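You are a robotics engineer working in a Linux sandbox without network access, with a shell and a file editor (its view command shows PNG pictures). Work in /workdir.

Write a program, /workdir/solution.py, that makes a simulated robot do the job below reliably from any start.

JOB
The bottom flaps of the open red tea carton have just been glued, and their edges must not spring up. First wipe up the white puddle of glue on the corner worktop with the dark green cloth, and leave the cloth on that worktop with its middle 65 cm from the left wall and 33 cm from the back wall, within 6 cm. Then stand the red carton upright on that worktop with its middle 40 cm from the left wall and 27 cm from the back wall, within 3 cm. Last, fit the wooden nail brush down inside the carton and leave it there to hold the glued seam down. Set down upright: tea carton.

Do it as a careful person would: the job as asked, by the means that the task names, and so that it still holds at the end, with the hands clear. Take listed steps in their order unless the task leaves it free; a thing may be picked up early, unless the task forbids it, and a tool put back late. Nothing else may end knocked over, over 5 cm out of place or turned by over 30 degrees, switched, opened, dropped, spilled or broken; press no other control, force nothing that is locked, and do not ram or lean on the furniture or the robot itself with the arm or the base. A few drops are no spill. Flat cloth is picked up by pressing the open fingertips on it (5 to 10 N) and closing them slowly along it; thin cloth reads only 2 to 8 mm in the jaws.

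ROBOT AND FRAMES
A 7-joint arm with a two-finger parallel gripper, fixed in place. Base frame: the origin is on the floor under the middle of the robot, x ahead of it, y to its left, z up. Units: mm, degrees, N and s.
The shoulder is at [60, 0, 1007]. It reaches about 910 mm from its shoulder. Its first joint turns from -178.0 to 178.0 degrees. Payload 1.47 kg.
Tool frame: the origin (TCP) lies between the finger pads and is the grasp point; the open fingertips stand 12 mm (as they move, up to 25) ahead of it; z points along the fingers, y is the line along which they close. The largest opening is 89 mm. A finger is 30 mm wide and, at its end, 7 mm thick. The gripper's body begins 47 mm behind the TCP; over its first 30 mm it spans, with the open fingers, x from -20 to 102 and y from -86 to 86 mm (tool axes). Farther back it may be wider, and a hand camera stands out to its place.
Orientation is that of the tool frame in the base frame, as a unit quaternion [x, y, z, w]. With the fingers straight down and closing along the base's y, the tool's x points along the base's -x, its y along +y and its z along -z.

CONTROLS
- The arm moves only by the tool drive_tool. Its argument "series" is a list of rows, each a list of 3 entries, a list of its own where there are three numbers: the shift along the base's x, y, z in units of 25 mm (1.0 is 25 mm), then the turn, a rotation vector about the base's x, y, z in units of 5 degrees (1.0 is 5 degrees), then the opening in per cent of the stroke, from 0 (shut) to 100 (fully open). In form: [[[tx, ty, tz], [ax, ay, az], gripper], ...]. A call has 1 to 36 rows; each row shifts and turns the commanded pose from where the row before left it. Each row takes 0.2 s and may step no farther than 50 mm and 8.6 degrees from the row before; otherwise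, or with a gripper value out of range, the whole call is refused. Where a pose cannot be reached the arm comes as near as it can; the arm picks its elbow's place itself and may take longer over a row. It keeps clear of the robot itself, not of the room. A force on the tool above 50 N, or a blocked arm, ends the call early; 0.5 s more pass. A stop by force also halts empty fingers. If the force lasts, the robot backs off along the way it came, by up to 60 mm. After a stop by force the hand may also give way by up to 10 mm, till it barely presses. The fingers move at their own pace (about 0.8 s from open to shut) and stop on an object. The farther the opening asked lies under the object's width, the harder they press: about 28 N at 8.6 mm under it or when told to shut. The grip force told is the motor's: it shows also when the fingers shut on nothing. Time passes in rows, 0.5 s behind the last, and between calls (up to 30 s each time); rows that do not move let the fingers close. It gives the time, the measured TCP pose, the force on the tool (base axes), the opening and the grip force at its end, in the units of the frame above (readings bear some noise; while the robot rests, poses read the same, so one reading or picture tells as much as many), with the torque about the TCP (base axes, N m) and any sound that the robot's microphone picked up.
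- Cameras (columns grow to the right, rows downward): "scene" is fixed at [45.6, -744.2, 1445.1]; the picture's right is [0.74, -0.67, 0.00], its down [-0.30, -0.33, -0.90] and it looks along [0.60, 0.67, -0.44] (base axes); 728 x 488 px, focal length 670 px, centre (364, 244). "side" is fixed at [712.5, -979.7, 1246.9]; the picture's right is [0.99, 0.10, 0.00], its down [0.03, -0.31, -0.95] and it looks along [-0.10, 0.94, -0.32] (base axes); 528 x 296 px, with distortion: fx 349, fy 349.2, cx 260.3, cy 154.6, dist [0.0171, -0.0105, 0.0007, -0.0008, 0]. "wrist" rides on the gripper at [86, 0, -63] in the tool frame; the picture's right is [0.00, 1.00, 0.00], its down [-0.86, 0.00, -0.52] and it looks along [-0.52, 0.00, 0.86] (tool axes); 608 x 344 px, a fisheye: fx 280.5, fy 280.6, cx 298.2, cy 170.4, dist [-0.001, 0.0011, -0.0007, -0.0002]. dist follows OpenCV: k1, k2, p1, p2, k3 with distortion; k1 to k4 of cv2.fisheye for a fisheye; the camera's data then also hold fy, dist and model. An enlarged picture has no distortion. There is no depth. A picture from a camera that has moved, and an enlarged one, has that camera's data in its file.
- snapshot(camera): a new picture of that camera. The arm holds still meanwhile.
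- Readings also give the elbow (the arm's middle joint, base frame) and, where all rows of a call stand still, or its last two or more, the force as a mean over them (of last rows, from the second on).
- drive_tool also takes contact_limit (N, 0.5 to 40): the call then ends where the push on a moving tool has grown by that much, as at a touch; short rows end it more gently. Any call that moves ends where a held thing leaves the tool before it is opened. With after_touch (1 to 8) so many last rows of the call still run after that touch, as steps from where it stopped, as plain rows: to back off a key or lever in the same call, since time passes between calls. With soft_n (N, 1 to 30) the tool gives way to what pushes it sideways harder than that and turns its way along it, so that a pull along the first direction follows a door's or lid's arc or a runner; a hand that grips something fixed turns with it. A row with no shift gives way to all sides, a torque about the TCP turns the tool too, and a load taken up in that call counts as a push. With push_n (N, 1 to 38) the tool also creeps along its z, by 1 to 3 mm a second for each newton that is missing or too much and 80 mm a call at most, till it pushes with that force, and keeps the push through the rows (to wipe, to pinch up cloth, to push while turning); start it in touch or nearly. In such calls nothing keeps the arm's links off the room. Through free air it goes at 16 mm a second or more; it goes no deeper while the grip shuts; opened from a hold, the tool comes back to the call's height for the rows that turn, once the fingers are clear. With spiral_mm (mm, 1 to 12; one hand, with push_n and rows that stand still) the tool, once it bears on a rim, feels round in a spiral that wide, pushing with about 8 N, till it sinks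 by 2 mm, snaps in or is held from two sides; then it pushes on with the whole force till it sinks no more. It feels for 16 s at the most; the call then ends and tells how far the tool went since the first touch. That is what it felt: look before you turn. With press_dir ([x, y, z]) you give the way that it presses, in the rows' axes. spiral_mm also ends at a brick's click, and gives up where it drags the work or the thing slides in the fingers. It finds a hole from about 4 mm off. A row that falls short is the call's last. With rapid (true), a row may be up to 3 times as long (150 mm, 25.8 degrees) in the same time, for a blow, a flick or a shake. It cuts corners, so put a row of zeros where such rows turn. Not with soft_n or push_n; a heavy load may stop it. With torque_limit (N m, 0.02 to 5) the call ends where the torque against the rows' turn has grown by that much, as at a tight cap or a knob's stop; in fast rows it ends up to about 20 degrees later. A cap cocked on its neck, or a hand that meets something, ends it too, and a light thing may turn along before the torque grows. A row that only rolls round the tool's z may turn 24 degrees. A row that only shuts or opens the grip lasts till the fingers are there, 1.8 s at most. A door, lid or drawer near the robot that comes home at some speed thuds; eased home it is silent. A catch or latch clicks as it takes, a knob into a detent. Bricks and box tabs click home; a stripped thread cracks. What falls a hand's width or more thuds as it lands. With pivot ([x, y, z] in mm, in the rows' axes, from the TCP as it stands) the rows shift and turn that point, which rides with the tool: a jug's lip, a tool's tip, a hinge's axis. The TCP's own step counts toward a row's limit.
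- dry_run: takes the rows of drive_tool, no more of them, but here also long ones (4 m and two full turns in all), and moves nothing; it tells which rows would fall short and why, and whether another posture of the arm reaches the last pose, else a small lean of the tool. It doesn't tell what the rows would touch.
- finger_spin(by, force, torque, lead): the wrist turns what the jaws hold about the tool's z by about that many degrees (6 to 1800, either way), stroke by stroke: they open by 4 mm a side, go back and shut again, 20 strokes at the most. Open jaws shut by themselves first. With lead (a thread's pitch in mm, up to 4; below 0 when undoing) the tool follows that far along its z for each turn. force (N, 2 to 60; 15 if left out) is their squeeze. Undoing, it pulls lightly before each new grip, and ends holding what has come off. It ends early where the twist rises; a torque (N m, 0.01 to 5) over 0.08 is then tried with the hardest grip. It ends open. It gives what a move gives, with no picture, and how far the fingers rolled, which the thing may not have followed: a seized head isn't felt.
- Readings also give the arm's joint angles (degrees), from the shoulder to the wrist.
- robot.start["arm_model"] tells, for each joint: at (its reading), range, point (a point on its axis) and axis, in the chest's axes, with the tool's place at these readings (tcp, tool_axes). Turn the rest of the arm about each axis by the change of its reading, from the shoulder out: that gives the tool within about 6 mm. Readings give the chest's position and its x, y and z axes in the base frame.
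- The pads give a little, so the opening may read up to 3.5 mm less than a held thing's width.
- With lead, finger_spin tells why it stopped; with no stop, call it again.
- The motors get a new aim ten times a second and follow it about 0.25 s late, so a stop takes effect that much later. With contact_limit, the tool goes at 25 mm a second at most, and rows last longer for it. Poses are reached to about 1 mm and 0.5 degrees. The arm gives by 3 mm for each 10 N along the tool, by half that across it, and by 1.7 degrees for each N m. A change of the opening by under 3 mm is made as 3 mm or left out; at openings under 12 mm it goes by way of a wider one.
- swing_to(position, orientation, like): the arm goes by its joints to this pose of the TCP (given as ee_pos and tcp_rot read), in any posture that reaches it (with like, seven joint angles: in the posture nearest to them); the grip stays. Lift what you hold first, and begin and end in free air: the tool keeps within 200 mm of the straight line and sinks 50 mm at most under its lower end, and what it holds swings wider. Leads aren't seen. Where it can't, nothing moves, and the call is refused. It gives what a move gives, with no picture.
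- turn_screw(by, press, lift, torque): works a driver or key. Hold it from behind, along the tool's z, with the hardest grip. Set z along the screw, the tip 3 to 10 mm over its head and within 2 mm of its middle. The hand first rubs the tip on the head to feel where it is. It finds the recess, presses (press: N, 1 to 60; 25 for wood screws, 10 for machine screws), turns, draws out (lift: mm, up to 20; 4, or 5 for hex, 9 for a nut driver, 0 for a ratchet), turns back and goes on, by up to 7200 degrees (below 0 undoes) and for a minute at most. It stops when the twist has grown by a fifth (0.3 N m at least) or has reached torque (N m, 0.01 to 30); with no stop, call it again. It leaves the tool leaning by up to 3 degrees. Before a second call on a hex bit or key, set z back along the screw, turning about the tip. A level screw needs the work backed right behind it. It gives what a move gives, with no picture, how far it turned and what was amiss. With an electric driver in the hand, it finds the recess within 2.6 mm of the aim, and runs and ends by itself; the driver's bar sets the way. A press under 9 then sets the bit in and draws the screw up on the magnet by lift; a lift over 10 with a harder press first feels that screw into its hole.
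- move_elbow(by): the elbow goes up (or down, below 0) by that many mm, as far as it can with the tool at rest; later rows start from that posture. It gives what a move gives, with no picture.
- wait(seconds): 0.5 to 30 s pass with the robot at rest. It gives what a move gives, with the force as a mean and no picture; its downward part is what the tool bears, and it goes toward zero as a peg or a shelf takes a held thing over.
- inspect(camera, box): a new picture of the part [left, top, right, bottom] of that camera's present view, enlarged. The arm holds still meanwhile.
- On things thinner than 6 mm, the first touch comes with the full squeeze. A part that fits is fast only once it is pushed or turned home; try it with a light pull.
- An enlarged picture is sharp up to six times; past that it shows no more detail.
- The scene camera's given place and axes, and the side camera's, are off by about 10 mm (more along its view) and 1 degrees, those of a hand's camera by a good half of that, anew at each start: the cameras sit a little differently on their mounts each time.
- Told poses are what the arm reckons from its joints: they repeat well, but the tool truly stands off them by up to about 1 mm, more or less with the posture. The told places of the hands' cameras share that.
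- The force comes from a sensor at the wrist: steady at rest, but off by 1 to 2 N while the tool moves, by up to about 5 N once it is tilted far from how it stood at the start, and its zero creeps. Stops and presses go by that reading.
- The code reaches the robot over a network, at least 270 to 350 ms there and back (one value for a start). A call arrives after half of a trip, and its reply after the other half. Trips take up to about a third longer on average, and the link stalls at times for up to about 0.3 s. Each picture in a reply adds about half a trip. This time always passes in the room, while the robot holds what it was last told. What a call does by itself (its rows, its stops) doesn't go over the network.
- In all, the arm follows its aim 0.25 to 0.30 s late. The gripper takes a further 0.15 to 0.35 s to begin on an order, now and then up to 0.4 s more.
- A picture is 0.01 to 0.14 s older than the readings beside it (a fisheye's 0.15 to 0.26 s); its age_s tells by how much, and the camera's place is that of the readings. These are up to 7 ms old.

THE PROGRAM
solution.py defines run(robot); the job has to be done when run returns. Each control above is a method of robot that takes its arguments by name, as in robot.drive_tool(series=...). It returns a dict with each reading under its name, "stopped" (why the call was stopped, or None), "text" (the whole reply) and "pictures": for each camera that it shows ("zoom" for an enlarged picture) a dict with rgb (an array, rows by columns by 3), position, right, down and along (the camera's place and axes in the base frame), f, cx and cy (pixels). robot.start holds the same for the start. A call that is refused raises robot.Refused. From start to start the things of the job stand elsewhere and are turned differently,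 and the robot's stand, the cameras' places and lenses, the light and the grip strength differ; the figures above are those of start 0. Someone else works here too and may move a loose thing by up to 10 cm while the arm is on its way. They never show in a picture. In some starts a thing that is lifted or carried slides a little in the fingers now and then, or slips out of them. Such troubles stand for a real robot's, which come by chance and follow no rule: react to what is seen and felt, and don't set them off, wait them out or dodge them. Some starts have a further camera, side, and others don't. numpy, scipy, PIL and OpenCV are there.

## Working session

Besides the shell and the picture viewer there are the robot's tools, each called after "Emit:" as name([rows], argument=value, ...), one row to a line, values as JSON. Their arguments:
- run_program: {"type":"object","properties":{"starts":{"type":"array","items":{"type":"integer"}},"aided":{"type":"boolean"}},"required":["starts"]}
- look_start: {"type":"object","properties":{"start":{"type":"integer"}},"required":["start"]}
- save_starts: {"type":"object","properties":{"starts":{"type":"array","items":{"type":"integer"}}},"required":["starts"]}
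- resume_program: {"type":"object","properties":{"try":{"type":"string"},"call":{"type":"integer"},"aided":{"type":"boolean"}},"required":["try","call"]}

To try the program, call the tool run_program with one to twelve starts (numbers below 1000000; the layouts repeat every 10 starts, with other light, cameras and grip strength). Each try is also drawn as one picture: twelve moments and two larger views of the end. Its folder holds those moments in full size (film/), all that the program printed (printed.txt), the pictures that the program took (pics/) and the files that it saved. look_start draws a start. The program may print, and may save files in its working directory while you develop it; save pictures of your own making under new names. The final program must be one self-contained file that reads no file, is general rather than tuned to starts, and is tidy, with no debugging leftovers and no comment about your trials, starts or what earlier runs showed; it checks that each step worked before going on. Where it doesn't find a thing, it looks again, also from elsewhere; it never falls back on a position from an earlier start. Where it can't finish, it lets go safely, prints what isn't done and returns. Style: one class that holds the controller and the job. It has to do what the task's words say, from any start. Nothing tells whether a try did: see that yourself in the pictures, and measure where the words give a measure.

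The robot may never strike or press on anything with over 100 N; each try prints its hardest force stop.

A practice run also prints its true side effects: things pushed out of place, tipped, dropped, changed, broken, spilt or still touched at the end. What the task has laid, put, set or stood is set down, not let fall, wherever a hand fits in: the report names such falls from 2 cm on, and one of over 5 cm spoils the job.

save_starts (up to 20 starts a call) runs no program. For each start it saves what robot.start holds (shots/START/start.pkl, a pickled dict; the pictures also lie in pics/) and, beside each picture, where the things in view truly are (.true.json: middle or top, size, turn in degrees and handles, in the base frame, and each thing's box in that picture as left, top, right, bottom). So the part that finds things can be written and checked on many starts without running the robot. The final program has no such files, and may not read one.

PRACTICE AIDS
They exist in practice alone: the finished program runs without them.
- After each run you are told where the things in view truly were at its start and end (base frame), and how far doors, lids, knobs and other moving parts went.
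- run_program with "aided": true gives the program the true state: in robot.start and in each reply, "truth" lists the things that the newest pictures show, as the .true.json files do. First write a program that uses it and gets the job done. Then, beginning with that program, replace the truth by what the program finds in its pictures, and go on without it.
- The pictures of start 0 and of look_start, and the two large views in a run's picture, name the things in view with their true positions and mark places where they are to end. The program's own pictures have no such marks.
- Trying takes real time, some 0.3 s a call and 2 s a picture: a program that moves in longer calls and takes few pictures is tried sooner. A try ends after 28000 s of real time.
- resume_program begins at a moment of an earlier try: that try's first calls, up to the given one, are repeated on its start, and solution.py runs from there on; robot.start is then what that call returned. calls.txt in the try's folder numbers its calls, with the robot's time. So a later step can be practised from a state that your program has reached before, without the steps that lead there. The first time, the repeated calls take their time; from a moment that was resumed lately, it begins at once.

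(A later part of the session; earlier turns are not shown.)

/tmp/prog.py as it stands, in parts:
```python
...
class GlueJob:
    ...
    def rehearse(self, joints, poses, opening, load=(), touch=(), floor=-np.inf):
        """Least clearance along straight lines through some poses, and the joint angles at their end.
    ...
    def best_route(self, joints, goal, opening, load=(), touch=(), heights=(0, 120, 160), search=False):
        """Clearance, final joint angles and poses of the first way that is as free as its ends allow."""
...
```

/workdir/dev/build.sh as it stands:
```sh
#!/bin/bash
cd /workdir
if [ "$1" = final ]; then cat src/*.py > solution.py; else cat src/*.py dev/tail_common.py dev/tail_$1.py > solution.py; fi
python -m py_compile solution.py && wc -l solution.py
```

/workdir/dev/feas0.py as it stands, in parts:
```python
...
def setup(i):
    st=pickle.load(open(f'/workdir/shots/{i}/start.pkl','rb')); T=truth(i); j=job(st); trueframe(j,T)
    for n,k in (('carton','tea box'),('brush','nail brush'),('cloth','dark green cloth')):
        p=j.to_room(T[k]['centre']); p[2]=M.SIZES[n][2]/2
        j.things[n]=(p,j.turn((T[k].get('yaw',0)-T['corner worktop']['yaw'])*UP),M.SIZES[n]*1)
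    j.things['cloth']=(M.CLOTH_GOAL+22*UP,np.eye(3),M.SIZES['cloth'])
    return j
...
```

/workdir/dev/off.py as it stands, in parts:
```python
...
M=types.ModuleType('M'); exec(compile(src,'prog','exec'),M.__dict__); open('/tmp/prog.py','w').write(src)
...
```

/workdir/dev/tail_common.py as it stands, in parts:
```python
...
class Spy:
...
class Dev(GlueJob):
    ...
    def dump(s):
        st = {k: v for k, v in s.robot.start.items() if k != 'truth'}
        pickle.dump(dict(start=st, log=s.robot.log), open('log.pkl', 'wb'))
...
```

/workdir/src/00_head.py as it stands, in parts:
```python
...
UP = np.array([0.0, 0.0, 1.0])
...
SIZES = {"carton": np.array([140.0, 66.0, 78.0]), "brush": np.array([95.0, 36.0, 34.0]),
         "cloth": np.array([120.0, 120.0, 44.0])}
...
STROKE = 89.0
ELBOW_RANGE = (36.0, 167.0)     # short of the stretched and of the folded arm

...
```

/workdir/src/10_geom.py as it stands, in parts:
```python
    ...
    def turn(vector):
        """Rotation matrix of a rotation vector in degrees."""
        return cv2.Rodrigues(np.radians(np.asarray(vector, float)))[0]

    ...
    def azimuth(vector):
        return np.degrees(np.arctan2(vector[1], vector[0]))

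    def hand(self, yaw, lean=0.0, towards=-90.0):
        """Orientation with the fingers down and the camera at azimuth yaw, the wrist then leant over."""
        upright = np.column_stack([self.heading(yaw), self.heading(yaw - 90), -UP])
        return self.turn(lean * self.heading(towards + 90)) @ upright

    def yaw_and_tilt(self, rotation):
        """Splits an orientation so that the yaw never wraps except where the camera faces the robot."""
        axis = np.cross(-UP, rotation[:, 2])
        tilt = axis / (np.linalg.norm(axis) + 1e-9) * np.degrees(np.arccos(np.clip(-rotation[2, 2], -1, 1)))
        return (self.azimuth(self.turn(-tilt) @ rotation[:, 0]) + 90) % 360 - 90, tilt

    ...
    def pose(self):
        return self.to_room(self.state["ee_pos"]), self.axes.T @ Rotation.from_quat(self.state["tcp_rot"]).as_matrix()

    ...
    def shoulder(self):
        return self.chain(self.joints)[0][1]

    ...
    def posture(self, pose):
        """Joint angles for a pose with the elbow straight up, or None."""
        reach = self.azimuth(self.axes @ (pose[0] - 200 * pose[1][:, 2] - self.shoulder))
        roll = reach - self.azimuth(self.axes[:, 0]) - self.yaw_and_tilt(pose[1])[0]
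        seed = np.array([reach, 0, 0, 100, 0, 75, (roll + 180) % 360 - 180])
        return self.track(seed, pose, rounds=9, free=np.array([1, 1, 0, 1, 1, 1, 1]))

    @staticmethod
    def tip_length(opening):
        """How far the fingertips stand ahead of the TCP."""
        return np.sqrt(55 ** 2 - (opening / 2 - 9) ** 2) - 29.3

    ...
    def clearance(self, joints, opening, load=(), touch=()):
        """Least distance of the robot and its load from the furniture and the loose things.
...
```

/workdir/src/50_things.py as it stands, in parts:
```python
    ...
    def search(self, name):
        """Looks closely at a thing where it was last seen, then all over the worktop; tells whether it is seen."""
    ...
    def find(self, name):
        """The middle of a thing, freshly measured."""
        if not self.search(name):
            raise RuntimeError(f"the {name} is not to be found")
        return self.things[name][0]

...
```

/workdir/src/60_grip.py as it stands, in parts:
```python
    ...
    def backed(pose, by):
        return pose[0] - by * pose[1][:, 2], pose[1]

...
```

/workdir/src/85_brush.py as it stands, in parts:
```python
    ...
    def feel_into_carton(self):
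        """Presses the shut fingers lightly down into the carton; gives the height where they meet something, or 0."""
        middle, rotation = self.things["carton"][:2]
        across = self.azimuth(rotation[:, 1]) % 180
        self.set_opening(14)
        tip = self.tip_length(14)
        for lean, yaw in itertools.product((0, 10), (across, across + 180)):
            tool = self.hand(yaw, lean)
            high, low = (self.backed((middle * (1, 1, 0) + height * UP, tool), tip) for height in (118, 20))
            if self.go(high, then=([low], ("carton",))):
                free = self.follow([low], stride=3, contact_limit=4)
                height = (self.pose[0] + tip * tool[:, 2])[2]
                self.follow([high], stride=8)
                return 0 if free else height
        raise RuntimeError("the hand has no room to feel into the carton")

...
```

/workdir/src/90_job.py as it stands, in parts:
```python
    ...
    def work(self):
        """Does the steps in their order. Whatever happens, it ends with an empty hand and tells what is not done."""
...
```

View /workdir/runs/023_start34/film.png

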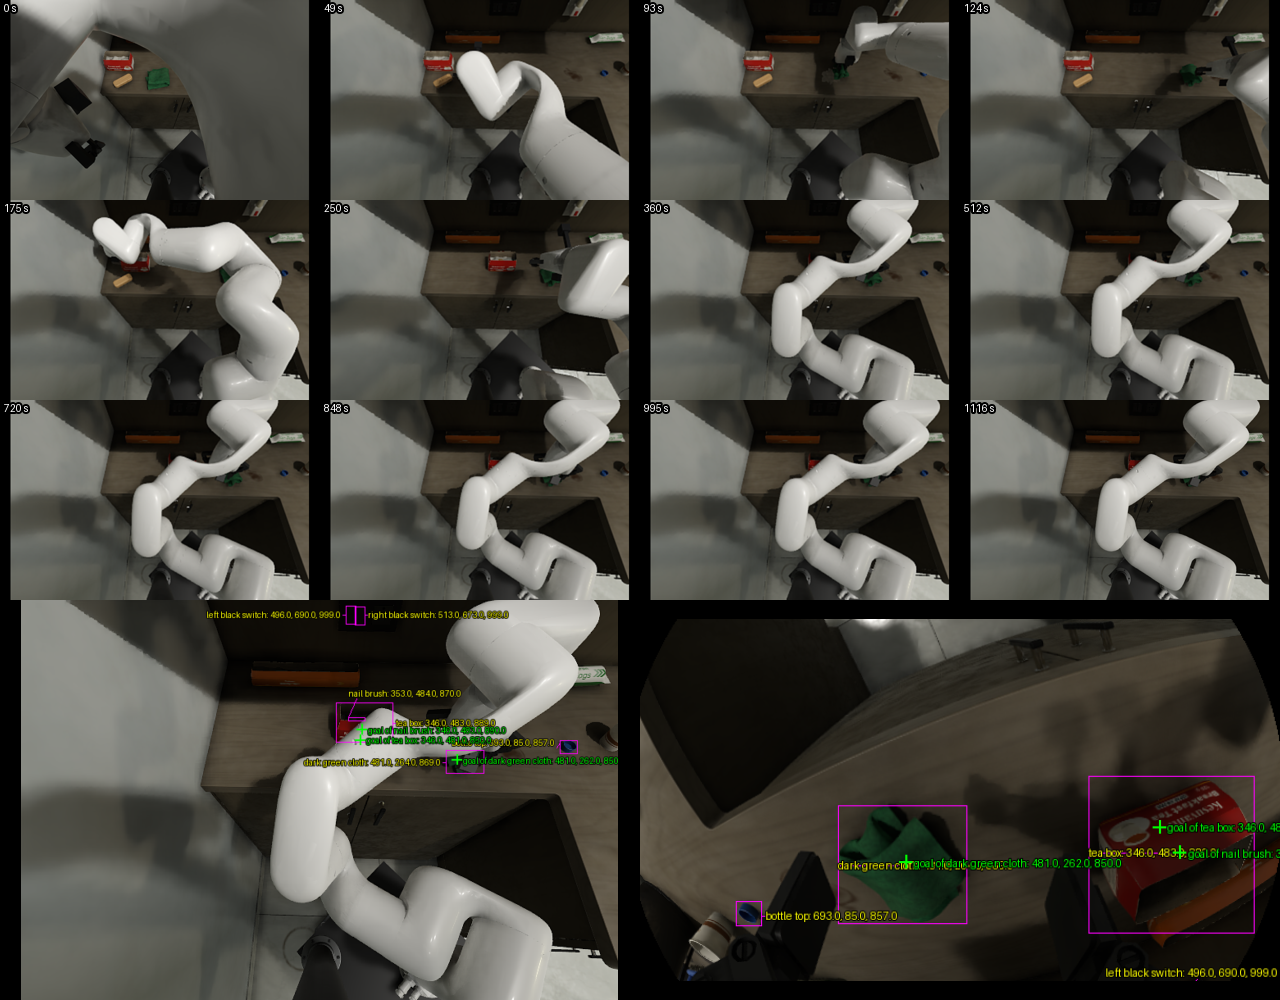

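```bash
cd /workdir && ls runs/023_start34 runs/023_start34/pics | head -80; sed -n '60,130p' runs/023_start34/calls.txt | cut -c1-200
```

```text
runs/023_start34:
calls.txt
film
film.png
pics
printed.txt
solution.py

runs/023_start34/pics:
000_scene.json
000_scene.png
000_side.json
000_side.png
000_wrist.json
000_wrist.png
003_wrist.json
003_wrist.png
006_wrist.json
006_wrist.png
009_wrist.json
009_wrist.png
011_wrist.json
011_wrist.png
014_wrist.json
014_wrist.png
016_wrist.json
016_wrist.png
019_wrist.json
019_wrist.png
021_wrist.json
021_wrist.png
024_wrist.json
024_wrist.png
027_wrist.json
027_wrist.png
031_wrist.json
031_wrist.png
058_wrist.json
058_wrist.png
060_wrist.json
060_wrist.png
063_wrist.json
063_wrist.png
065_wrist.json
065_wrist.png
069_wrist.json
069_wrist.png
078_wrist.json
078_wrist.png
081_wrist.json
081_wrist.png
084_wrist.json
084_wrist.png
097_wrist.json
097_wrist.png
100_wrist.json
100_wrist.png
104_wrist.json
104_wrist.png
120_wrist.json
120_wrist.png
60 164.2 s snapshot
61 167.0 s drive_tool
62 169.4 s drive_tool
63 169.7 s snapshot
64 174.6 s drive_tool
65 177.2 s drive_tool
66 178.9 s drive_tool
67 183.2 s drive_tool
68 186.4 s drive_tool
69 188.7 s drive_tool
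70 191.5 s drive_tool
71 193.7 s drive_tool
72 196.2 s drive_tool
73 196.6 s snapshot
74 199.6 s drive_tool
75 204.6 s drive_tool
76 205.0 s snapshot
77 207.9 s drive_tool
78 214.0 s drive_tool
79 214.3 s snapshot
80 218.6 s drive_tool
81 222.2 s drive_tool
82 224.1 s drive_tool
83 229.8 s drive_tool
84 232.2 s drive_tool
85 235.3 s drive_tool
86 238.2 s drive_tool
87 240.2 s drive_tool
88 242.3 s drive_tool
89 244.6 s drive_tool
90 250.4 s drive_tool
91 253.0 s drive_tool
92 253.4 s snapshot
93 255.8 s drive_tool
94 264.7 s drive_tool
95 266.4 s drive_tool
96 267.5 s drive_tool
97 268.6 s drive_tool
98 269.7 s drive_tool
99 271.9 s drive_tool
100 275.2 s drive_tool
101 280.0 s drive_tool
102 285.3 s drive_tool
103 291.2 s drive_tool
104 297.5 s drive_tool
105 304.4 s drive_tool
106 310.7 s drive_tool
107 317.5 s drive_tool
108 323.8 s drive_tool
109 330.9 s drive_tool
110 337.6 s drive_tool
111 345.2 s drive_tool
112 352.5 s drive_tool
113 359.8 s drive_tool
114 366.6 s drive_tool
115 373.7 s drive_tool
116 380.4 s drive_tool
117 387.5 s drive_tool
118 394.4 s drive_tool
119 401.5 s drive_tool
120 408.5 s drive_tool
121 415.6 s drive_tool
122 422.1 s drive_tool
123 429.1 s drive_tool
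124 435.8 s drive_tool
125 443.1 s drive_tool
126 449.9 s drive_tool
127 457.2 s drive_tool
128 463.7 s drive_tool
129 470.7 s drive_tool
130 477.4 s drive_tool
```

```bash
cd /workdir && cp solution.py /tmp/final_023.py && cat > solution.py <<'E'
def run(robot):
    s = robot.start
    print({k: s[k] for k in ('t','ee_pos','tcp_rot','joint angles','elbow','grip_width','stopped','text') if k in s})
E
ls runs/023_start34/film; head -3 runs/023_start34/calls.txt
```

```text
00_0s.png
01_49s.png
02_93s.png
03_124s.png
04_175s.png
05_250s.png
06_360s.png
07_512s.png
08_720s.png
09_848s.png
10_995s.png
11_1116s.png
1 2.0 s drive_tool
2 4.4 s swing_to
3 4.8 s snapshot
```

Emit:
resume_program(try="023_start34", call=93)

```text
start 34: the program ran to its end; ended at 256 s after 0 calls; force stops 0; side effects: none; picture: runs/024_start34/film.png
truly, at the start (base frame, mm): dark green cloth middle [205.0, 506.0, 863.0], its own corners [[194.0, 580.0, 855.0], [195.0, 566.0, 861.0], [224.0, 571.0, 855.0], [159.0, 555.0, 864.0]], 29% lying open; corner worktop top [396.0, 488.0, 850.0], turned -45.0 degrees; tea box middle [115.0, 706.0, 889.0], turned -45.0 degrees; nail brush middle [63.0, 610.0, 867.0], turned -10.0 degrees
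truly, at the end (base frame, mm): dark green cloth middle [481.0, 264.0, 869.0], its own corners [[508.0, 304.0, 853.0], [469.0, 323.0, 853.0], [496.0, 328.0, 858.0], [470.0, 288.0, 853.0]], 22% lying open; corner worktop top [396.0, 488.0, 850.0], turned -45.0 degrees; tea box middle [346.0, 483.0, 889.0], turned -45.0 degrees; nail brush middle [353.0, 484.0, 870.0], turned -41.0 degrees; baking paper box middle [364.0, 725.0, 874.0], turned -45.0 degrees; right black switch middle [513.0, 673.0, 999.0], turned to -6.0 degrees (shut -6.0, open 6.0); left black switch middle [496.0, 690.0, 999.0], turned to -6.0 degrees (shut -6.0, open 6.0)
truly, parts that move: night light switch turns from -8 (shut) to 8 (open) degrees: -8 at the start, -8 to -8 on the way, -8 at the end; right black switch turns from -6 (shut) to 6 (open) degrees: -6 at the start, -6 to -6 on the way, -6 at the end; left black switch turns from -6 (shut) to 6 (open) degrees: -6 at the start, -6 to -6 on the way, -6 at the end
{'t': 255.8, 'ee_pos': [262.6, 397.3, 983.6], 'tcp_rot': [0.831, 0.343, 0.406, -0.166], 'joint angles': [23.4, -33.0, 49.4, 162.6, 13.6, -6.4, 19.3], 'elbow': [-75.8, -15.1, 1271.0], 'grip_width': 14.0, 'stopped': None, 'text': "t: 255.8\nee_pos: [262.6, 397.3, 983.6]\ntcp_rot: [0.831, 0.343, 0.406, -0.166]\nforce: [-1.3, -1.3, 0.3]\nmean force: [-1.14, -1.31, 0.19]\nmoment: [0.11, -0.08, 0.01]\ngrip_width: 14.0\ngripper_force: 0.1\njoint angles: [23.4, -33.0, 49.4, 162.6, 13.6, -6.4, 19.3]\nelbow: [-75.8, -15.1, 1271.0]\njoints allow a turn about the tool's z of: [80.0, -270.0]\nchest position: [0.0, -0.0, 1006.8]\nchest axes: [[1.0, 0.0, 0.0], [0.0, 1.0, 0.0], [0.0, 0.0, 1.0]]\nhead pan, tilt: [46.4, 65.3]"}
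```

Emit:
resume_program(try="023_start34", call=94)

```text
start 34: the program ran to its end; ended at 265 s after 0 calls; force stops 0; side effects: none; picture: runs/025_start34/film.png
truly, at the start (base frame, mm): dark green cloth middle [205.0, 506.0, 863.0], its own corners [[194.0, 580.0, 855.0], [195.0, 566.0, 861.0], [224.0, 571.0, 855.0], [159.0, 555.0, 864.0]], 29% lying open; corner worktop top [396.0, 488.0, 850.0], turned -45.0 degrees; tea box middle [115.0, 706.0, 889.0], turned -45.0 degrees; nail brush middle [63.0, 610.0, 867.0], turned -10.0 degrees
truly, at the end (base frame, mm): dark green cloth middle [481.0, 264.0, 869.0], its own corners [[508.0, 304.0, 853.0], [469.0, 323.0, 853.0], [496.0, 328.0, 858.0], [470.0, 288.0, 853.0]], 22% lying open; corner worktop top [396.0, 488.0, 850.0], turned -45.0 degrees; tea box middle [346.0, 483.0, 889.0], turned -45.0 degrees; nail brush middle [353.0, 484.0, 870.0], turned -41.0 degrees; right black switch middle [513.0, 673.0, 999.0], turned to -6.0 degrees (shut -6.0, open 6.0); left black switch middle [496.0, 690.0, 999.0], turned to -6.0 degrees (shut -6.0, open 6.0); baking paper box middle [364.0, 725.0, 874.0], turned -45.0 degrees; night light switch middle [757.0, 382.0, 996.0], turned to -8.0 degrees (shut -8.0, open 8.0); night light middle [777.0, 402.0, 1020.0], turned -45.0 degrees
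truly, parts that move: right black switch turns from -6 (shut) to 6 (open) degrees: -6 at the start, -6 to -6 on the way, -6 at the end; left black switch turns from -6 (shut) to 6 (open) degrees: -6 at the start, -6 to -6 on the way, -6 at the end; night light switch turns from -8 (shut) to 8 (open) degrees: -8 at the start, -8 to -8 on the way, -8 at the end
{'t': 264.7, 'ee_pos': [349.3, 483.9, 992.8], 'tcp_rot': [-0.381, 0.925, -0.001, 0.002], 'joint angles': [-65.9, -43.0, 100.3, 87.9, 42.2, 84.3, 168.3], 'elbow': [23.2, 209.9, 1215.0], 'grip_width': 14.0, 'stopped': None, 'text': "t: 264.7\nee_pos: [349.3, 483.9, 992.8]\ntcp_rot: [-0.381, 0.925, -0.001, 0.002]\nforce: [-0.4, 0.0, -0.1]\nmean force: [-0.55, -0.02, -0.1]\nmoment: [0.0, -0.06, 0.01]\ngrip_width: 14.0\ngripper_force: 0.1\njoint angles: [-65.9, -43.0, 100.3, 87.9, 42.2, 84.3, 168.3]\nelbow: [23.2, 209.9, 1215.0]\njoints allow a turn about the tool's z of: [10.0, -360.0]\nchest position: [0.0, -0.0, 1006.8]\nchest axes: [[1.0, 0.0, 0.0], [0.0, 1.0, 0.0], [0.0, 0.0, 1.0]]\nhead pan, tilt: [46.4, 65.3]"}
```

```bash
cd /workdir && cat > /tmp/feel.py <<'E'
from feas0 import *
for i in range(10):
    j=setup(i); j.things['carton']=(M.CARTON_GOAL+39*UP,j.turn(1*UP),M.SIZES['carton']); del j.things['brush']
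    tip=j.tip_length(14); out=[]
    for lean in (0,6,10,15,20):
        tool=j.hand(91,lean); high,low=(j.backed((M.CARTON_GOAL+h*UP,tool),tip) for h in (118,20))
        J=j.posture(high); a,b,_=j.best_route(j.posture(j.hub),high,14,search=True)
        out.append('%d: %.0f/%.0f/%.0f'%(lean,j.clearance(J,14),a,j.rehearse(b,[low],14,(),('carton',))[0]))
    print(i,j.shoulder.round(),out)
E
OMP_NUM_THREADS=1 dev/py /tmp/feel.py; grep -h -B4 'feel_into' runs/016*/trace.txt | grep contact | cut -c1-130
```

```text
0 [ 395. -845.  157.] ['0: 5/5/15', '6: 20/18/14', '10: 30/22/13', '15: 35/27/11', '20: 36/35/8']
1 [ 438. -863.  157.] ['0: 7/7/15', '6: 20/18/14', '10: 30/22/13', '15: 35/27/11', '20: 36/35/8']
2 [ 388. -813.  157.] ['0: 1/1/12', '6: 18/18/14', '10: 30/22/13', '15: 35/27/11', '20: 36/35/8']
3 [ 437. -813.  157.] ['0: -1/-1/11', '6: 15/15/14', '10: 28/22/13', '15: 35/27/11', '20: 36/35/8']
4 [ 537. -813.  157.] ['0: -2/-3/8', '6: 10/9/14', '10: 20/19/13', '15: 34/27/11', '20: 36/35/8']
5 [ 352. -812.  157.] ['0: 2/2/13', '6: 19/18/14', '10: 30/22/13', '15: 35/28/11', '20: 36/34/8']
6 [ 538. -813.  157.] ['0: -2/-3/8', '6: 10/9/14', '10: 20/19/13', '15: 34/27/11', '20: 36/35/8']
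7 [ 488. -862.  157.] ['0: 7/6/15', '6: 18/17/14', '10: 29/22/13', '15: 35/28/11', '20: 36/34/8']
8 [ 488. -862.  157.] ['0: 6/6/15', '6: 18/17/14', '10: 29/22/13', '15: 35/28/11', '20: 36/34/8']
9 [ 445. -745.  157.] ['0: -7/-7/4', '6: 11/11/14', '10: 25/22/13', '15: 35/28/11', '20: 36/35/8']
  #94 drive34 {'contact_limit': 4} t253 p[398, -270, 63] yaw91 tilt[0, 0] J[14, 24, -17, 95, 8, 62, -6] F[-0.8, -0.7, 0.6] w14.3 s
  #84 drive34 {'contact_limit': 4} t238 p[397, -272, 45] yaw91 tilt[0, 0] J[64, 28, -19, 92, 10, 61, -3] F[-0.3, -0.3, -0.1] w13.6
  #110 drive34 {'contact_limit': 4} t320 p[399, -272, 63] yaw91 tilt[0, 0] J[72, 29, -28, 90, 15, 64, -6] F[-0.1, -0.4, 0.7] w13.3
  #83 drive34 {'contact_limit': 4} t235 p[399, -274, 64] yaw91 tilt[10, 0] J[61, 10, -18, 117, 5, 44, -5] F[0.2, 0.3, 0.9] w13.7 s
  #90 drive34 {'contact_limit': 4} t260 p[397, -276, 65] yaw90 tilt[10, 0] J[39, 10, 11, 117, -4, 44, 8] F[-0.9, -0.2, 0.9] w14.5 
  #87 drive34 {'contact_limit': 4} t259 p[401, -271, 63] yaw-89 tilt[0, 0] J[-65, -47, 104, 97, 47, 75, 164] F[-0.4, 0.4, 1.0] w14
  #98 drive34 {'contact_limit': 4} t269 p[398, -272, 64] yaw91 tilt[0, 0] J[-10, 22, -45, 104, 18, 61, -19] F[0.6, 0.3, 0.4] w14.0
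  #107 drive34 {'contact_limit': 4} t313 p[398, -269, 63] yaw-89 tilt[0, 0] J[-68, -41, 112, 97, 40, 71, 169] F[-0.1, -0.5, 0.7] w
  #91 drive34 {'contact_limit': 4} t263 p[403, -271, 63] yaw92 tilt[0, 0] J[35, 30, 23, 89, -12, 64, 14] F[-0.4, 0.3, 0.6] w13.7 s
  #89 drive34 {'contact_limit': 4} t265 p[400, -271, 62] yaw91 tilt[0, 0] J[33, 29, 26, 90, -14, 64, 16] F[-0.5, -0.4, 0.7] w13.6 
  #86 drive34 {'contact_limit': 4} t250 p[399, -277, 64] yaw91 tilt[10, 0] J[1, -2, 6, 131, -2, 41, 7] F[-0.3, 0.1, 1.0] w14.5 sto
```

```bash
cd /workdir && grep -h -B4 'feel_into' runs/01[789]*/trace.txt runs/02[012]*/trace.txt | grep contact | grep 'tilt.10' | cut -c1-130; python - <<'E'
import re,glob
for f in sorted(glob.glob('runs/01[5-9]*/trace.txt')+glob.glob('runs/02[0-2]*/trace.txt')):
    L=open(f).read().split('\n'); out=[]
    for k,l in enumerate(L):
        m=re.search(r'yaw(-?\d+) tilt\S+ \S+ J\[([^\]]*)\]',l)
        if m and k>3:
            J=list(map(int,m[2].split(','))); y=int(m[1])
            if abs(J[2])>85 or abs(J[6])>155 or abs(J[4])>120 or y>240 or y<-60:
                nxt=next((x for x in L[k:] if x.startswith('<')),'')[:22]
                out.append((nxt,y,J))
    seen={}
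    for n,y,J in out: seen.setdefault(n,(y,J))
    if seen: print(f[5:-10],seen)
E
```

```text
  #84 drive34 {'contact_limit': 4} t239 p[398, -274, 78] yaw91 tilt[10, 0] J[-21, 11, -30, 115, 8, 46, -11] F[-0.2, 0.1, -0.2] w14
  #109 drive34 {'contact_limit': 4} t304 p[399, -275, 65] yaw91 tilt[10, 0] J[0, -2, 6, 131, -1, 41, 6] F[-0.1, 0.0, 0.9] w13.7 st
  #94 drive34 {'contact_limit': 4} t258 p[397, -276, 65] yaw91 tilt[10, 0] J[53, 10, -4, 117, 0, 43, 4] F[-0.1, 0.1, 0.3] w13.6 st
  #165 drive34 {'contact_limit': 4} t470 p[399, -275, 67] yaw91 tilt[10, 0] J[-32, 11, -19, 117, 6, 43, -10] F[-0.2, -0.1, 1.1] w1
  #96 drive35 {'contact_limit': 4} t263 p[400, -273, 64] yaw91 tilt[10, 0] J[-8, -1, 14, 131, -1, 41, 6] F[-0.4, 0.2, 0.5] w13.7 s
  #136 drive34 {'contact_limit': 4} t384 p[262, -283, 65] yaw92 tilt[10, 0] J[59, 23, 18, 100, -15, 51, 36] F[-0.4, 0.5, 0.5] w13.
  #112 drive34 {'contact_limit': 4} t302 p[399, -276, 65] yaw91 tilt[10, 0] J[79, 12, -36, 117, 10, 44, -9] F[1.0, 0.4, 0.4] w13.7
015_start3 {'< find:carton [249.8, ': (90, [-20, -25, 88, 141, 9, -6, 24]), '< go_home True ': (90, [-20, -25, 87, 141, 9, -6, 24])}
015_start4 {'< feel_into_carton 37.': (-83, [-62, -41, 99, 92, 42, 81, 161]), '< find:cloth [651.9, -': (-88, [-65, -43, 99, 89, 42, 84, 166])}
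015_start5 {'< find:carton [128.6, ': (90, [-111, -27, 89, 137, -10, -3, 45]), '< go_home True ': (90, [-111, -27, 89, 137, -10, -3, 45])}
015_start6 {'< feel_into_carton 37.': (-84, [-63, -42, 99, 90, 42, 82, 162]), '< find:cloth [645.0, -': (-90, [-65, -44, 100, 88, 43, 85, 168])}
016_start20 {'< find:carton [219.0, ': (90, [-79, -21, 92, 135, -30, -7, 54]), '< go_home True ': (90, [-79, -21, 92, 135, -30, -7, 54])}
016_start23 {'< find:carton [250.3, ': (91, [-22, -24, 90, 140, 7, -8, 25]), '< go_home True ': (91, [-22, -24, 90, 140, 7, -8, 25])}
016_start24 {'< feel_into_carton 37.': (-83, [-63, -40, 100, 92, 41, 81, 162]), '< find:cloth [652.5, -': (-90, [-64, -43, 99, 89, 43, 84, 168])}
016_start25 {'< find:carton [128.2, ': (90, [-110, -27, 88, 137, -14, -3, 48]), '< go_home True ': (90, [-110, -27, 88, 137, -14, -3, 48])}
016_start26 {'< feel_into_carton 37.': (-89, [-70, -33, 113, 89, 32, 79, 174]), '< find:cloth [647.4, -': (-89, [-68, -38, 107, 88, 36, 81, 171])}
016_start28 {'< find:carton [103.9, ': (106, [-35, -24, 111, 127, -14, -4, 42]), '< go_home True ': (106, [-35, -24, 111, 127, -14, -4, 42]), '< is_still_there:brush': (242, [58, 33, 15, 77, 4, 80, -127]), '< lift:brush True ': (242, [58, 34, 15, 84, 4, 72, -127])}
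017_start0 {'< find:carton [217.4, ': (91, [-79, -20, 92, 135, -30, -7, 52]), '< go_home True ': (91, [-79, -20, 92, 135, -30, -7, 52])}
017_start4 {'< feel_into_carton 0 ': (-84, [-63, -41, 100, 91, 41, 81, 162]), '< go_home True ': (-90, [-65, -43, 100, 89, 42, 84, 168])}
017_start5 {'< find:carton [128.2, ': (90, [-111, -27, 89, 137, -12, -4, 47]), '< go_home True ': (90, [-111, -27, 89, 137, -12, -4, 47])}
017_start7 {'< go_home True ': (265, [26, 58, 59, 55, -31, 83, -150])}
018_start0 {'< DROPPED 35': (91, [-77, -21, 95, 137, 0, -8, 26])}
018_start3 {'< DROPPED 58': (90, [-18, -24, 87, 141, 14, -6, 19])}
018_start5 {'< DROPPED 70': (91, [-111, -29, 92, 137, 6, -4, 31])}
018_start6 {'< DROPPED 78': (105, [-49, -37, 127, 105, 9, 4, 28])}
018_start8 {'< DROPPED 100': (104, [-33, -27, 111, 126, 1, -4, 31]), "< T {'name': 'nail bru": (90, [-87, 37, 135, 142, -49, 34, 35])}
019_start0 {'< DROPPED 42': (91, [-77, -22, 95, 137, -1, -8, 28])}
019_start1 {'': (90, [-101, 32, 147, 144, -37, 28, 27])}
019_start3 {'< DROPPED 58': (90, [-20, -25, 88, 141, 13, -7, 21])}
019_start4 {'': (-83, [-63, -42, 99, 91, 42, 81, 161])}
019_start5 {'< DROPPED 45': (89, [-110, -30, 91, 137, 5, -2, 35])}
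019_start6 {'< DROPPED 78': (105, [-48, -38, 126, 105, 11, 5, 27]), '': (-84, [-63, -43, 98, 90, 43, 83, 161])}
019_start8 {'< DROPPED 100': (103, [-33, -27, 111, 125, 2, -3, 31]), '': (90, [-88, 37, 136, 142, -50, 34, 36])}
020_start0 {'< search:carton True [': (91, [-78, -21, 96, 137, -2, -8, 29]), '< go_home True ': (91, [-78, -21, 96, 137, -2, -8, 29])}
020_start3 {'< search:carton True [': (91, [-21, -24, 89, 141, 13, -8, 19]), '< go_home True ': (91, [-21, -24, 89, 141, 13, -8, 19])}
020_start4 {'< feel_into_carton 37.': (-83, [-63, -41, 100, 91, 41, 81, 162]), '< search:cloth True [6': (-89, [-65, -43, 99, 89, 43, 85, 167])}
020_start5 {'< search:carton True [': (90, [-111, -29, 92, 138, 6, -4, 32]), '< go_home True ': (90, [-111, -29, 92, 138, 6, -4, 32]), '< carry True ': (92, [-155, -39, 91, 123, 59, 42, -51]), '< put_down None ': (92, [-157, -39, 95, 124, 61, 39, -53]), '< is_still_there:brush': (-89, [-96, -38, 67, 141, 42, 48, 168]), '< lift:brush True ': (-89, [-104, -35, 78, 142, 48, 41, 164])}
020_start6 {'< search:carton True [': (105, [-49, -37, 127, 105, 9, 5, 28]), '< go_home True ': (105, [-49, -37, 127, 105, 9, 5, 28])}
020_start8 {'< search:carton True [': (104, [-33, -27, 111, 125, 2, -3, 31]), '< go_home True ': (104, [-33, -27, 111, 126, 2, -3, 31])}
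021_start6 {'< search:carton True [': (105, [-50, -37, 128, 105, 9, 5, 28]), '< go_home True ': (105, [-50, -37, 128, 105, 9, 5, 28])}
```

```bash
cd /workdir && python - <<'E'
def sub(f,a,b):
    f='src/'+f+'.py' if '/' not in f else f
    s=open(f).read(); assert s.count(a)==1,(f,a,s.count(a)); open(f,'w').write(s.replace(a,b))
sub('10_geom',"""        \"\"\"Joint angles for a pose with the elbow straight up, or None.\"\"\"
        reach = self.azimuth(self.axes @ (pose[0] - 200 * pose[1][:, 2] - self.shoulder))
        roll = reach - self.azimuth(self.axes[:, 0]) - self.yaw_and_tilt(pose[1])[0]
""","""        \"\"\"Joint angles for a pose with the elbow straight up, or None.\"\"\"
        yaw = self.yaw_and_tilt(pose[1])[0]
        if not YAW_RANGE[0] < yaw < YAW_RANGE[1]:
            return None
        reach = self.azimuth(self.axes @ (pose[0] - 200 * pose[1][:, 2] - self.shoulder))
        roll = reach - self.azimuth(self.axes[:, 0]) - yaw
""")
sub('00_head',"ELBOW_RANGE =","YAW_RANGE = (-80.0, 260.0)      # of the hand, short of where the yaw wraps\nELBOW_RANGE =")
sub('85_brush',"""        for lean, yaw in itertools.product((0, 10), (across, across + 180)):
            tool = self.hand(yaw, lean)
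            high, low = (self.backed((middle * (1, 1, 0) + height * UP, tool), tip) for height in (118, 20))
""","""        for lean in (10, 14, 6):
            tool, spot = self.hand(across, lean), (middle[0], middle[1] + 0.4 * lean)
            high, low = (self.backed((np.r_[spot, height], tool), tip) for height in (118, 20))
""")
E
OMP_NUM_THREADS=1 dev/py dev/feas2.py 20
cat > dev/tail_feel.py <<'E'
class Feeler(Dev):
    def wipe(s, glue): return True
    def glue_left(s, p): return None
    def fit_brush(s):
        s.feel_into_carton(); s.find('carton'); super().fit_brush()
def run(robot):
    spy = Spy(robot); j = Feeler(spy); spy.job = j
    j.work(); j.dump()
E
dev/build.sh feel
```

```text
0 carton yaw92 t25->92 t25 c0 | brush yaw111 t15->181 t32 c0 1.0s []
1 carton yaw92 t25->92 t25 c0 | brush yaw126 t15->181 t32 c0 0.6s []
2 carton yaw92 t25->92 t25 c0 | brush yaw6 t15->1 t32 c0 0.7s []
3 carton yaw92 t25->92 t25 c0 | brush yaw199 t38->181 t12 c14 1.2s []
4 carton yaw92 t25->92 t25 c0 | brush yaw215 t15->181 t32 c0 0.8s []
5 carton yaw92 t25->92 t25 c0 | brush yaw-22 t15->1 t32 c0 0.7s []
6 carton yaw92 t34->92 t34 c1 | brush yaw181 t15->181 t32 c0 0.7s []
7 carton yaw92 t25->92 t25 c0 | brush yaw42 t15->1 t32 c0 0.7s []
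8 carton yaw92 t25->92 t25 c0 | brush yaw56 t15->181 t32 c0 0.6s []
9 carton yaw92 t25->92 t25 c0 | brush yaw204 t15->181 t32 c0 0.9s []
1468 solution.py
```

Emit:
run_program(starts=[34,26,9], aided=true)

```text
start 34: the program ran to its end; ended at 254 s after 92 calls; force stops 0; side effects: none; picture: runs/026_start34/film.png
truly, at the start (base frame, mm): dark green cloth middle [205.0, 506.0, 863.0], its own corners [[194.0, 580.0, 855.0], [195.0, 566.0, 861.0], [224.0, 571.0, 855.0], [159.0, 555.0, 864.0]], 29% lying open; corner worktop top [396.0, 488.0, 850.0], turned -45.0 degrees; tea box middle [115.0, 706.0, 889.0], turned -45.0 degrees; nail brush middle [63.0, 610.0, 867.0], turned -10.0 degrees
truly, at the end (base frame, mm): dark green cloth middle [482.0, 265.0, 863.0], its own corners [[473.0, 341.0, 857.0], [470.0, 329.0, 863.0], [503.0, 329.0, 856.0], [434.0, 316.0, 866.0]], 30% lying open; corner worktop top [396.0, 488.0, 850.0], turned -45.0 degrees; tea box middle [345.0, 483.0, 889.0], turned -45.0 degrees; nail brush middle [357.0, 474.0, 870.0], turned -45.0 degrees; right black switch middle [513.0, 673.0, 999.0], turned to -6.0 degrees (shut -6.0, open 6.0); night light switch middle [757.0, 382.0, 996.0], turned to -8.0 degrees (shut -8.0, open 8.0); left black switch middle [496.0, 690.0, 999.0], turned to -6.0 degrees (shut -6.0, open 6.0); night light middle [777.0, 402.0, 1020.0], turned -45.0 degrees; bottle top middle [693.0, 85.0, 857.0], turned -45.0 degrees
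truly, parts that move: right black switch turns from -6 (shut) to 6 (open) degrees: -6 at the start, -6 to -6 on the way, -6 at the end; night light switch turns from -8 (shut) to 8 (open) degrees: -8 at the start, -8 to -8 on the way, -8 at the end; left black switch turns from -6 (shut) to 6 (open) degrees: -6 at the start, -6 to -6 on the way, -6 at the end
The job is done.

start 26: the program ran to its end; ended at 277 s after 95 calls; force stops 0; side effects: none; picture: runs/026_start26/film.png
truly, at the start (base frame, mm): dark green cloth middle [205.0, 506.0, 863.0], its own corners [[194.0, 580.0, 855.0], [195.0, 566.0, 861.0], [224.0, 571.0, 855.0], [159.0, 555.0, 864.0]], 29% lying open; corner worktop top [396.0, 488.0, 850.0], turned -45.0 degrees; tea box middle [213.0, 808.0, 889.0], turned -45.0 degrees; nail brush middle [282.0, 620.0, 867.0], turned -44.0 degrees
truly, at the end (base frame, mm): dark green cloth middle [481.0, 264.0, 863.0], its own corners [[469.0, 340.0, 856.0], [471.0, 328.0, 863.0], [503.0, 326.0, 854.0], [435.0, 313.0, 866.0]], 29% lying open; corner worktop top [396.0, 488.0, 850.0], turned -45.0 degrees; tea box middle [345.0, 484.0, 889.0], turned -45.0 degrees; nail brush middle [334.0, 500.0, 870.0], turned 134.0 degrees; right black switch middle [513.0, 673.0, 999.0], turned to -6.0 degrees (shut -6.0, open 6.0); night light switch middle [757.0, 382.0, 996.0], turned to -8.0 degrees (shut -8.0, open 8.0); left black switch middle [496.0, 690.0, 999.0], turned to -6.0 degrees (shut -6.0, open 6.0); night light middle [777.0, 402.0, 1020.0], turned -45.0 degrees; bottle top middle [693.0, 85.0, 857.0], turned -45.0 degrees
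truly, parts that move: night light switch turns from -8 (shut) to 8 (open) degrees: -8 at the start, -8 to -8 on the way, -8 at the end; right black switch turns from -6 (shut) to 6 (open) degrees: -6 at the start, -6 to -6 on the way, -6 at the end; left black switch turns from -6 (shut) to 6 (open) degrees: -6 at the start, -6 to -6 on the way, -6 at the end
The job is done.

start 9: the program ran to its end; ended at 251 s after 89 calls; force stops 0; side effects: none; picture: runs/026_start9/film.png
truly, at the start (base frame, mm): dark green cloth middle [452.0, 163.0, 863.0], its own corners [[498.0, 223.0, 855.0], [488.0, 212.0, 861.0], [512.0, 195.0, 855.0], [455.0, 230.0, 864.0]], 29% lying open; corner worktop top [575.0, 15.0, 850.0], turned -90.0 degrees; tea box middle [613.0, 236.0, 889.0], turned -90.0 degrees; nail brush middle [481.0, 369.0, 867.0], turned 114.0 degrees
truly, at the end (base frame, mm): dark green cloth middle [476.0, -205.0, 864.0], its own corners [[521.0, -144.0, 856.0], [511.0, -152.0, 862.0], [535.0, -177.0, 855.0], [477.0, -138.0, 866.0]], 29% lying open; corner worktop top [575.0, 15.0, 850.0], turned -90.0 degrees; tea box middle [533.0, 47.0, 889.0], turned -90.0 degrees; nail brush middle [533.0, 29.0, 870.0], turned 89.0 degrees; right black switch middle [789.0, 63.0, 999.0], turned to -6.0 degrees (shut -6.0, open 6.0); left black switch middle [789.0, 87.0, 999.0], turned to -6.0 degrees (shut -6.0, open 6.0); baking paper box middle [720.0, 194.0, 874.0], turned -90.0 degrees
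truly, parts that move: right black switch turns from -6 (shut) to 6 (open) degrees: -6 at the start, -6 to -6 on the way, -6 at the end; left black switch turns from -6 (shut) to 6 (open) degrees: -6 at the start, -6 to -6 on the way, -6 at the end; night light switch turns from -8 (shut) to 8 (open) degrees: -8 at the start, -8 to -8 on the way, -8 at the end
The job is done.
```

```bash
cd /workdir && for s in 34 26 9; do echo == $s; grep -A6 -B4 'feel_into' runs/026_start$s/trace.txt | grep -E 'contact|feel|search' | cut -c1-150;  grep 'search:carton' runs/026_start$s/trace.txt | grep '^<' ; done; for s in 30 37 38 39; do echo $s $(grep -c snapshot runs/023_start$s/calls.txt); done
```

```text
== 34
  #53 drive34 {'contact_limit': 4} t146 p[400, -270, 44] yaw91 tilt[10, 0] J[29, 18, 33, 112, -19, 44, 27] F[-0.6, -0.3, -0.2] w13.7 
< feel_into_carton 0 
  #59 look 15 search:carton
  #83 drive34 {'contact_limit': 4} t234 p[400, -270, 65] yaw90 tilt[10, 0] J[29, 17, 34, 111, -16, 47, 26] F[-0.4, -0.4, 0.5] w13.7 stopped in row 29:
< feel_into_carton 39.30 
  #89 look 19 search:cloth
< search:carton True [80.2, -275.9, 39.0] yaw 0 up 0.00 TRUE ([78.1, -278.5, 39.8], 0.20)
< search:carton True [400.2, -269.9, 39.0] yaw 1 up 0.00 TRUE ([398.4, -272.4, 39.8], 0.20)
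< search:carton True [400.3, -269.7, 39.0] yaw 1 up 0.00 TRUE ([398.4, -272.4, 39.8], 0.20)
< search:carton True [400.2, -270.2, 39.0] yaw 1 up 0.00 TRUE ([398.4, -272.4, 39.8], 0.20)
< search:carton True [400.1, -270.4, 39.0] yaw 1 up 0.00 TRUE ([398.4, -272.4, 39.8], 0.20)
== 26
  #57 drive34 {'contact_limit': 4} t160 p[398, -270, 44] yaw91 tilt[10, 0] J[36, 18, 26, 112, -15, 44, 25] F[-0.4, 0.2, 0.2] w13.5 
< feel_into_carton 0 
  #62 look 15 search:carton
< search:carton True [397.4, -269.3, 39.0] yaw 1 up 0.00 TRUE ([399.9, -272.0, 39.4], 0.12)
  #86 drive34 {'contact_limit': 4} t257 p[397, -271, 65] yaw91 tilt[10, 0] J[29, 17, 34, 111, -17, 47, 26] F[-0.1, -0.2, 0.7] w14.1 stopped in row 28:
< feel_into_carton 39.81 
  #92 look 19 search:cloth
< search:carton True [75.1, -134.0, 39.0] yaw -179 up 0.00 TRUE ([77.2, -136.9, 39.4], 0.12)
< search:carton True [397.6, -269.4, 39.0] yaw -179 up 0.00 TRUE ([399.9, -272.0, 39.4], 0.12)
< search:carton True [397.4, -269.3, 39.0] yaw 1 up 0.00 TRUE ([399.9, -272.0, 39.4], 0.12)
< search:carton True [397.7, -269.9, 39.0] yaw 1 up 0.00 TRUE ([399.9, -272.0, 39.4], 0.12)
< search:carton True [397.5, -269.8, 39.0] yaw 1 up 0.00 TRUE ([399.9, -272.0, 39.4], 0.12)
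== 9
  #54 drive34 {'contact_limit': 4} t150 p[400, -271, 44] yaw90 tilt[10, 0] J[-18, 1, 24, 132, -2, 37, 7] F[-0.7, -0.3, 0.4] w13.7 
< feel_into_carton 0 
  #58 look 15 search:carton
< search:carton True [399.3, -271.0, 39.0] yaw 1 up 0.00 TRUE ([399.8, -273.7, 39.7], -0.08)
  #60 look 16 search:brush
  #81 drive34 {'contact_limit': 4} t232 p[399, -271, 65] yaw91 tilt[10, 0] J[-13, -1, 19, 130, -1, 41, 6] F[-0.4, -0.1, 0.5] w14.4 stopped in row 29: 
< feel_into_carton 39.67 
  #85 look 20 search:cloth
< search:cloth True [648.7, -331.6, 18.0] yaw 15 up 0.00 TRUE ([651.7, -331.0, 14.7], 89.92)
  #87 look 21 search:carton
< search:carton True [212.1, -190.8, 39.0] yaw 0 up 0.00 TRUE ([210.9, -193.4, 39.7], -0.08)
< search:carton True [399.3, -271.0, 39.0] yaw 0 up 0.00 TRUE ([399.8, -273.7, 39.7], -0.08)
< search:carton True [399.3, -271.0, 39.0] yaw 1 up 0.00 TRUE ([399.8, -273.7, 39.7], -0.08)
< search:carton True [399.2, -270.8, 39.0] yaw 1 up 0.00 TRUE ([399.8, -273.7, 39.7], -0.08)
< search:carton True [399.4, -270.8, 39.0] yaw 1 up 0.00 TRUE ([399.8, -273.7, 39.7], -0.08)
30 22
37 25
38 25
39 31
```

View /workdir/runs/023_start39/film.png

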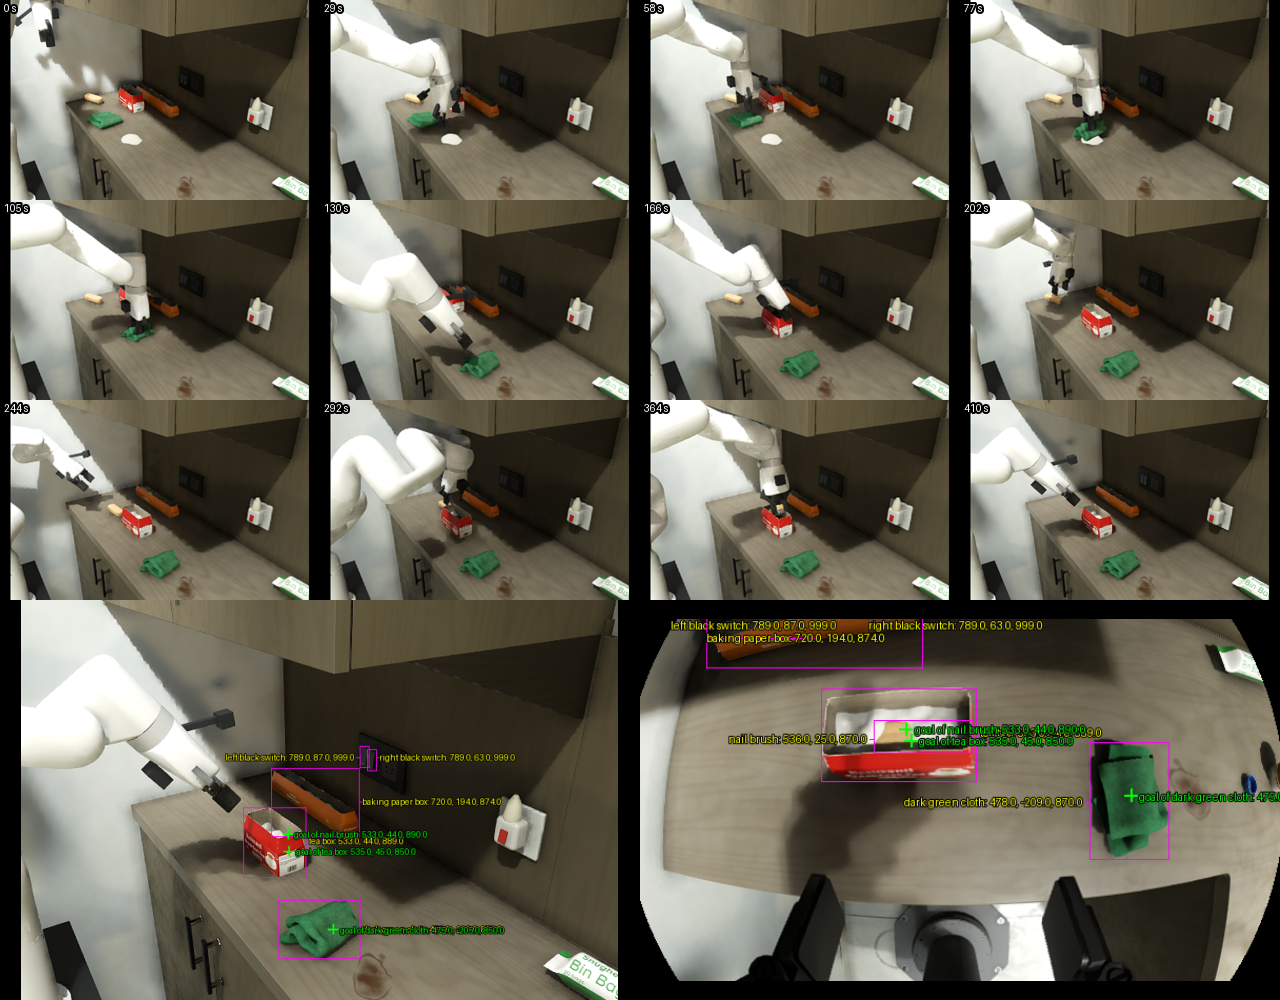

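```bash
cd /workdir && dev/build.sh full
```

```text
1487 solution.py
```

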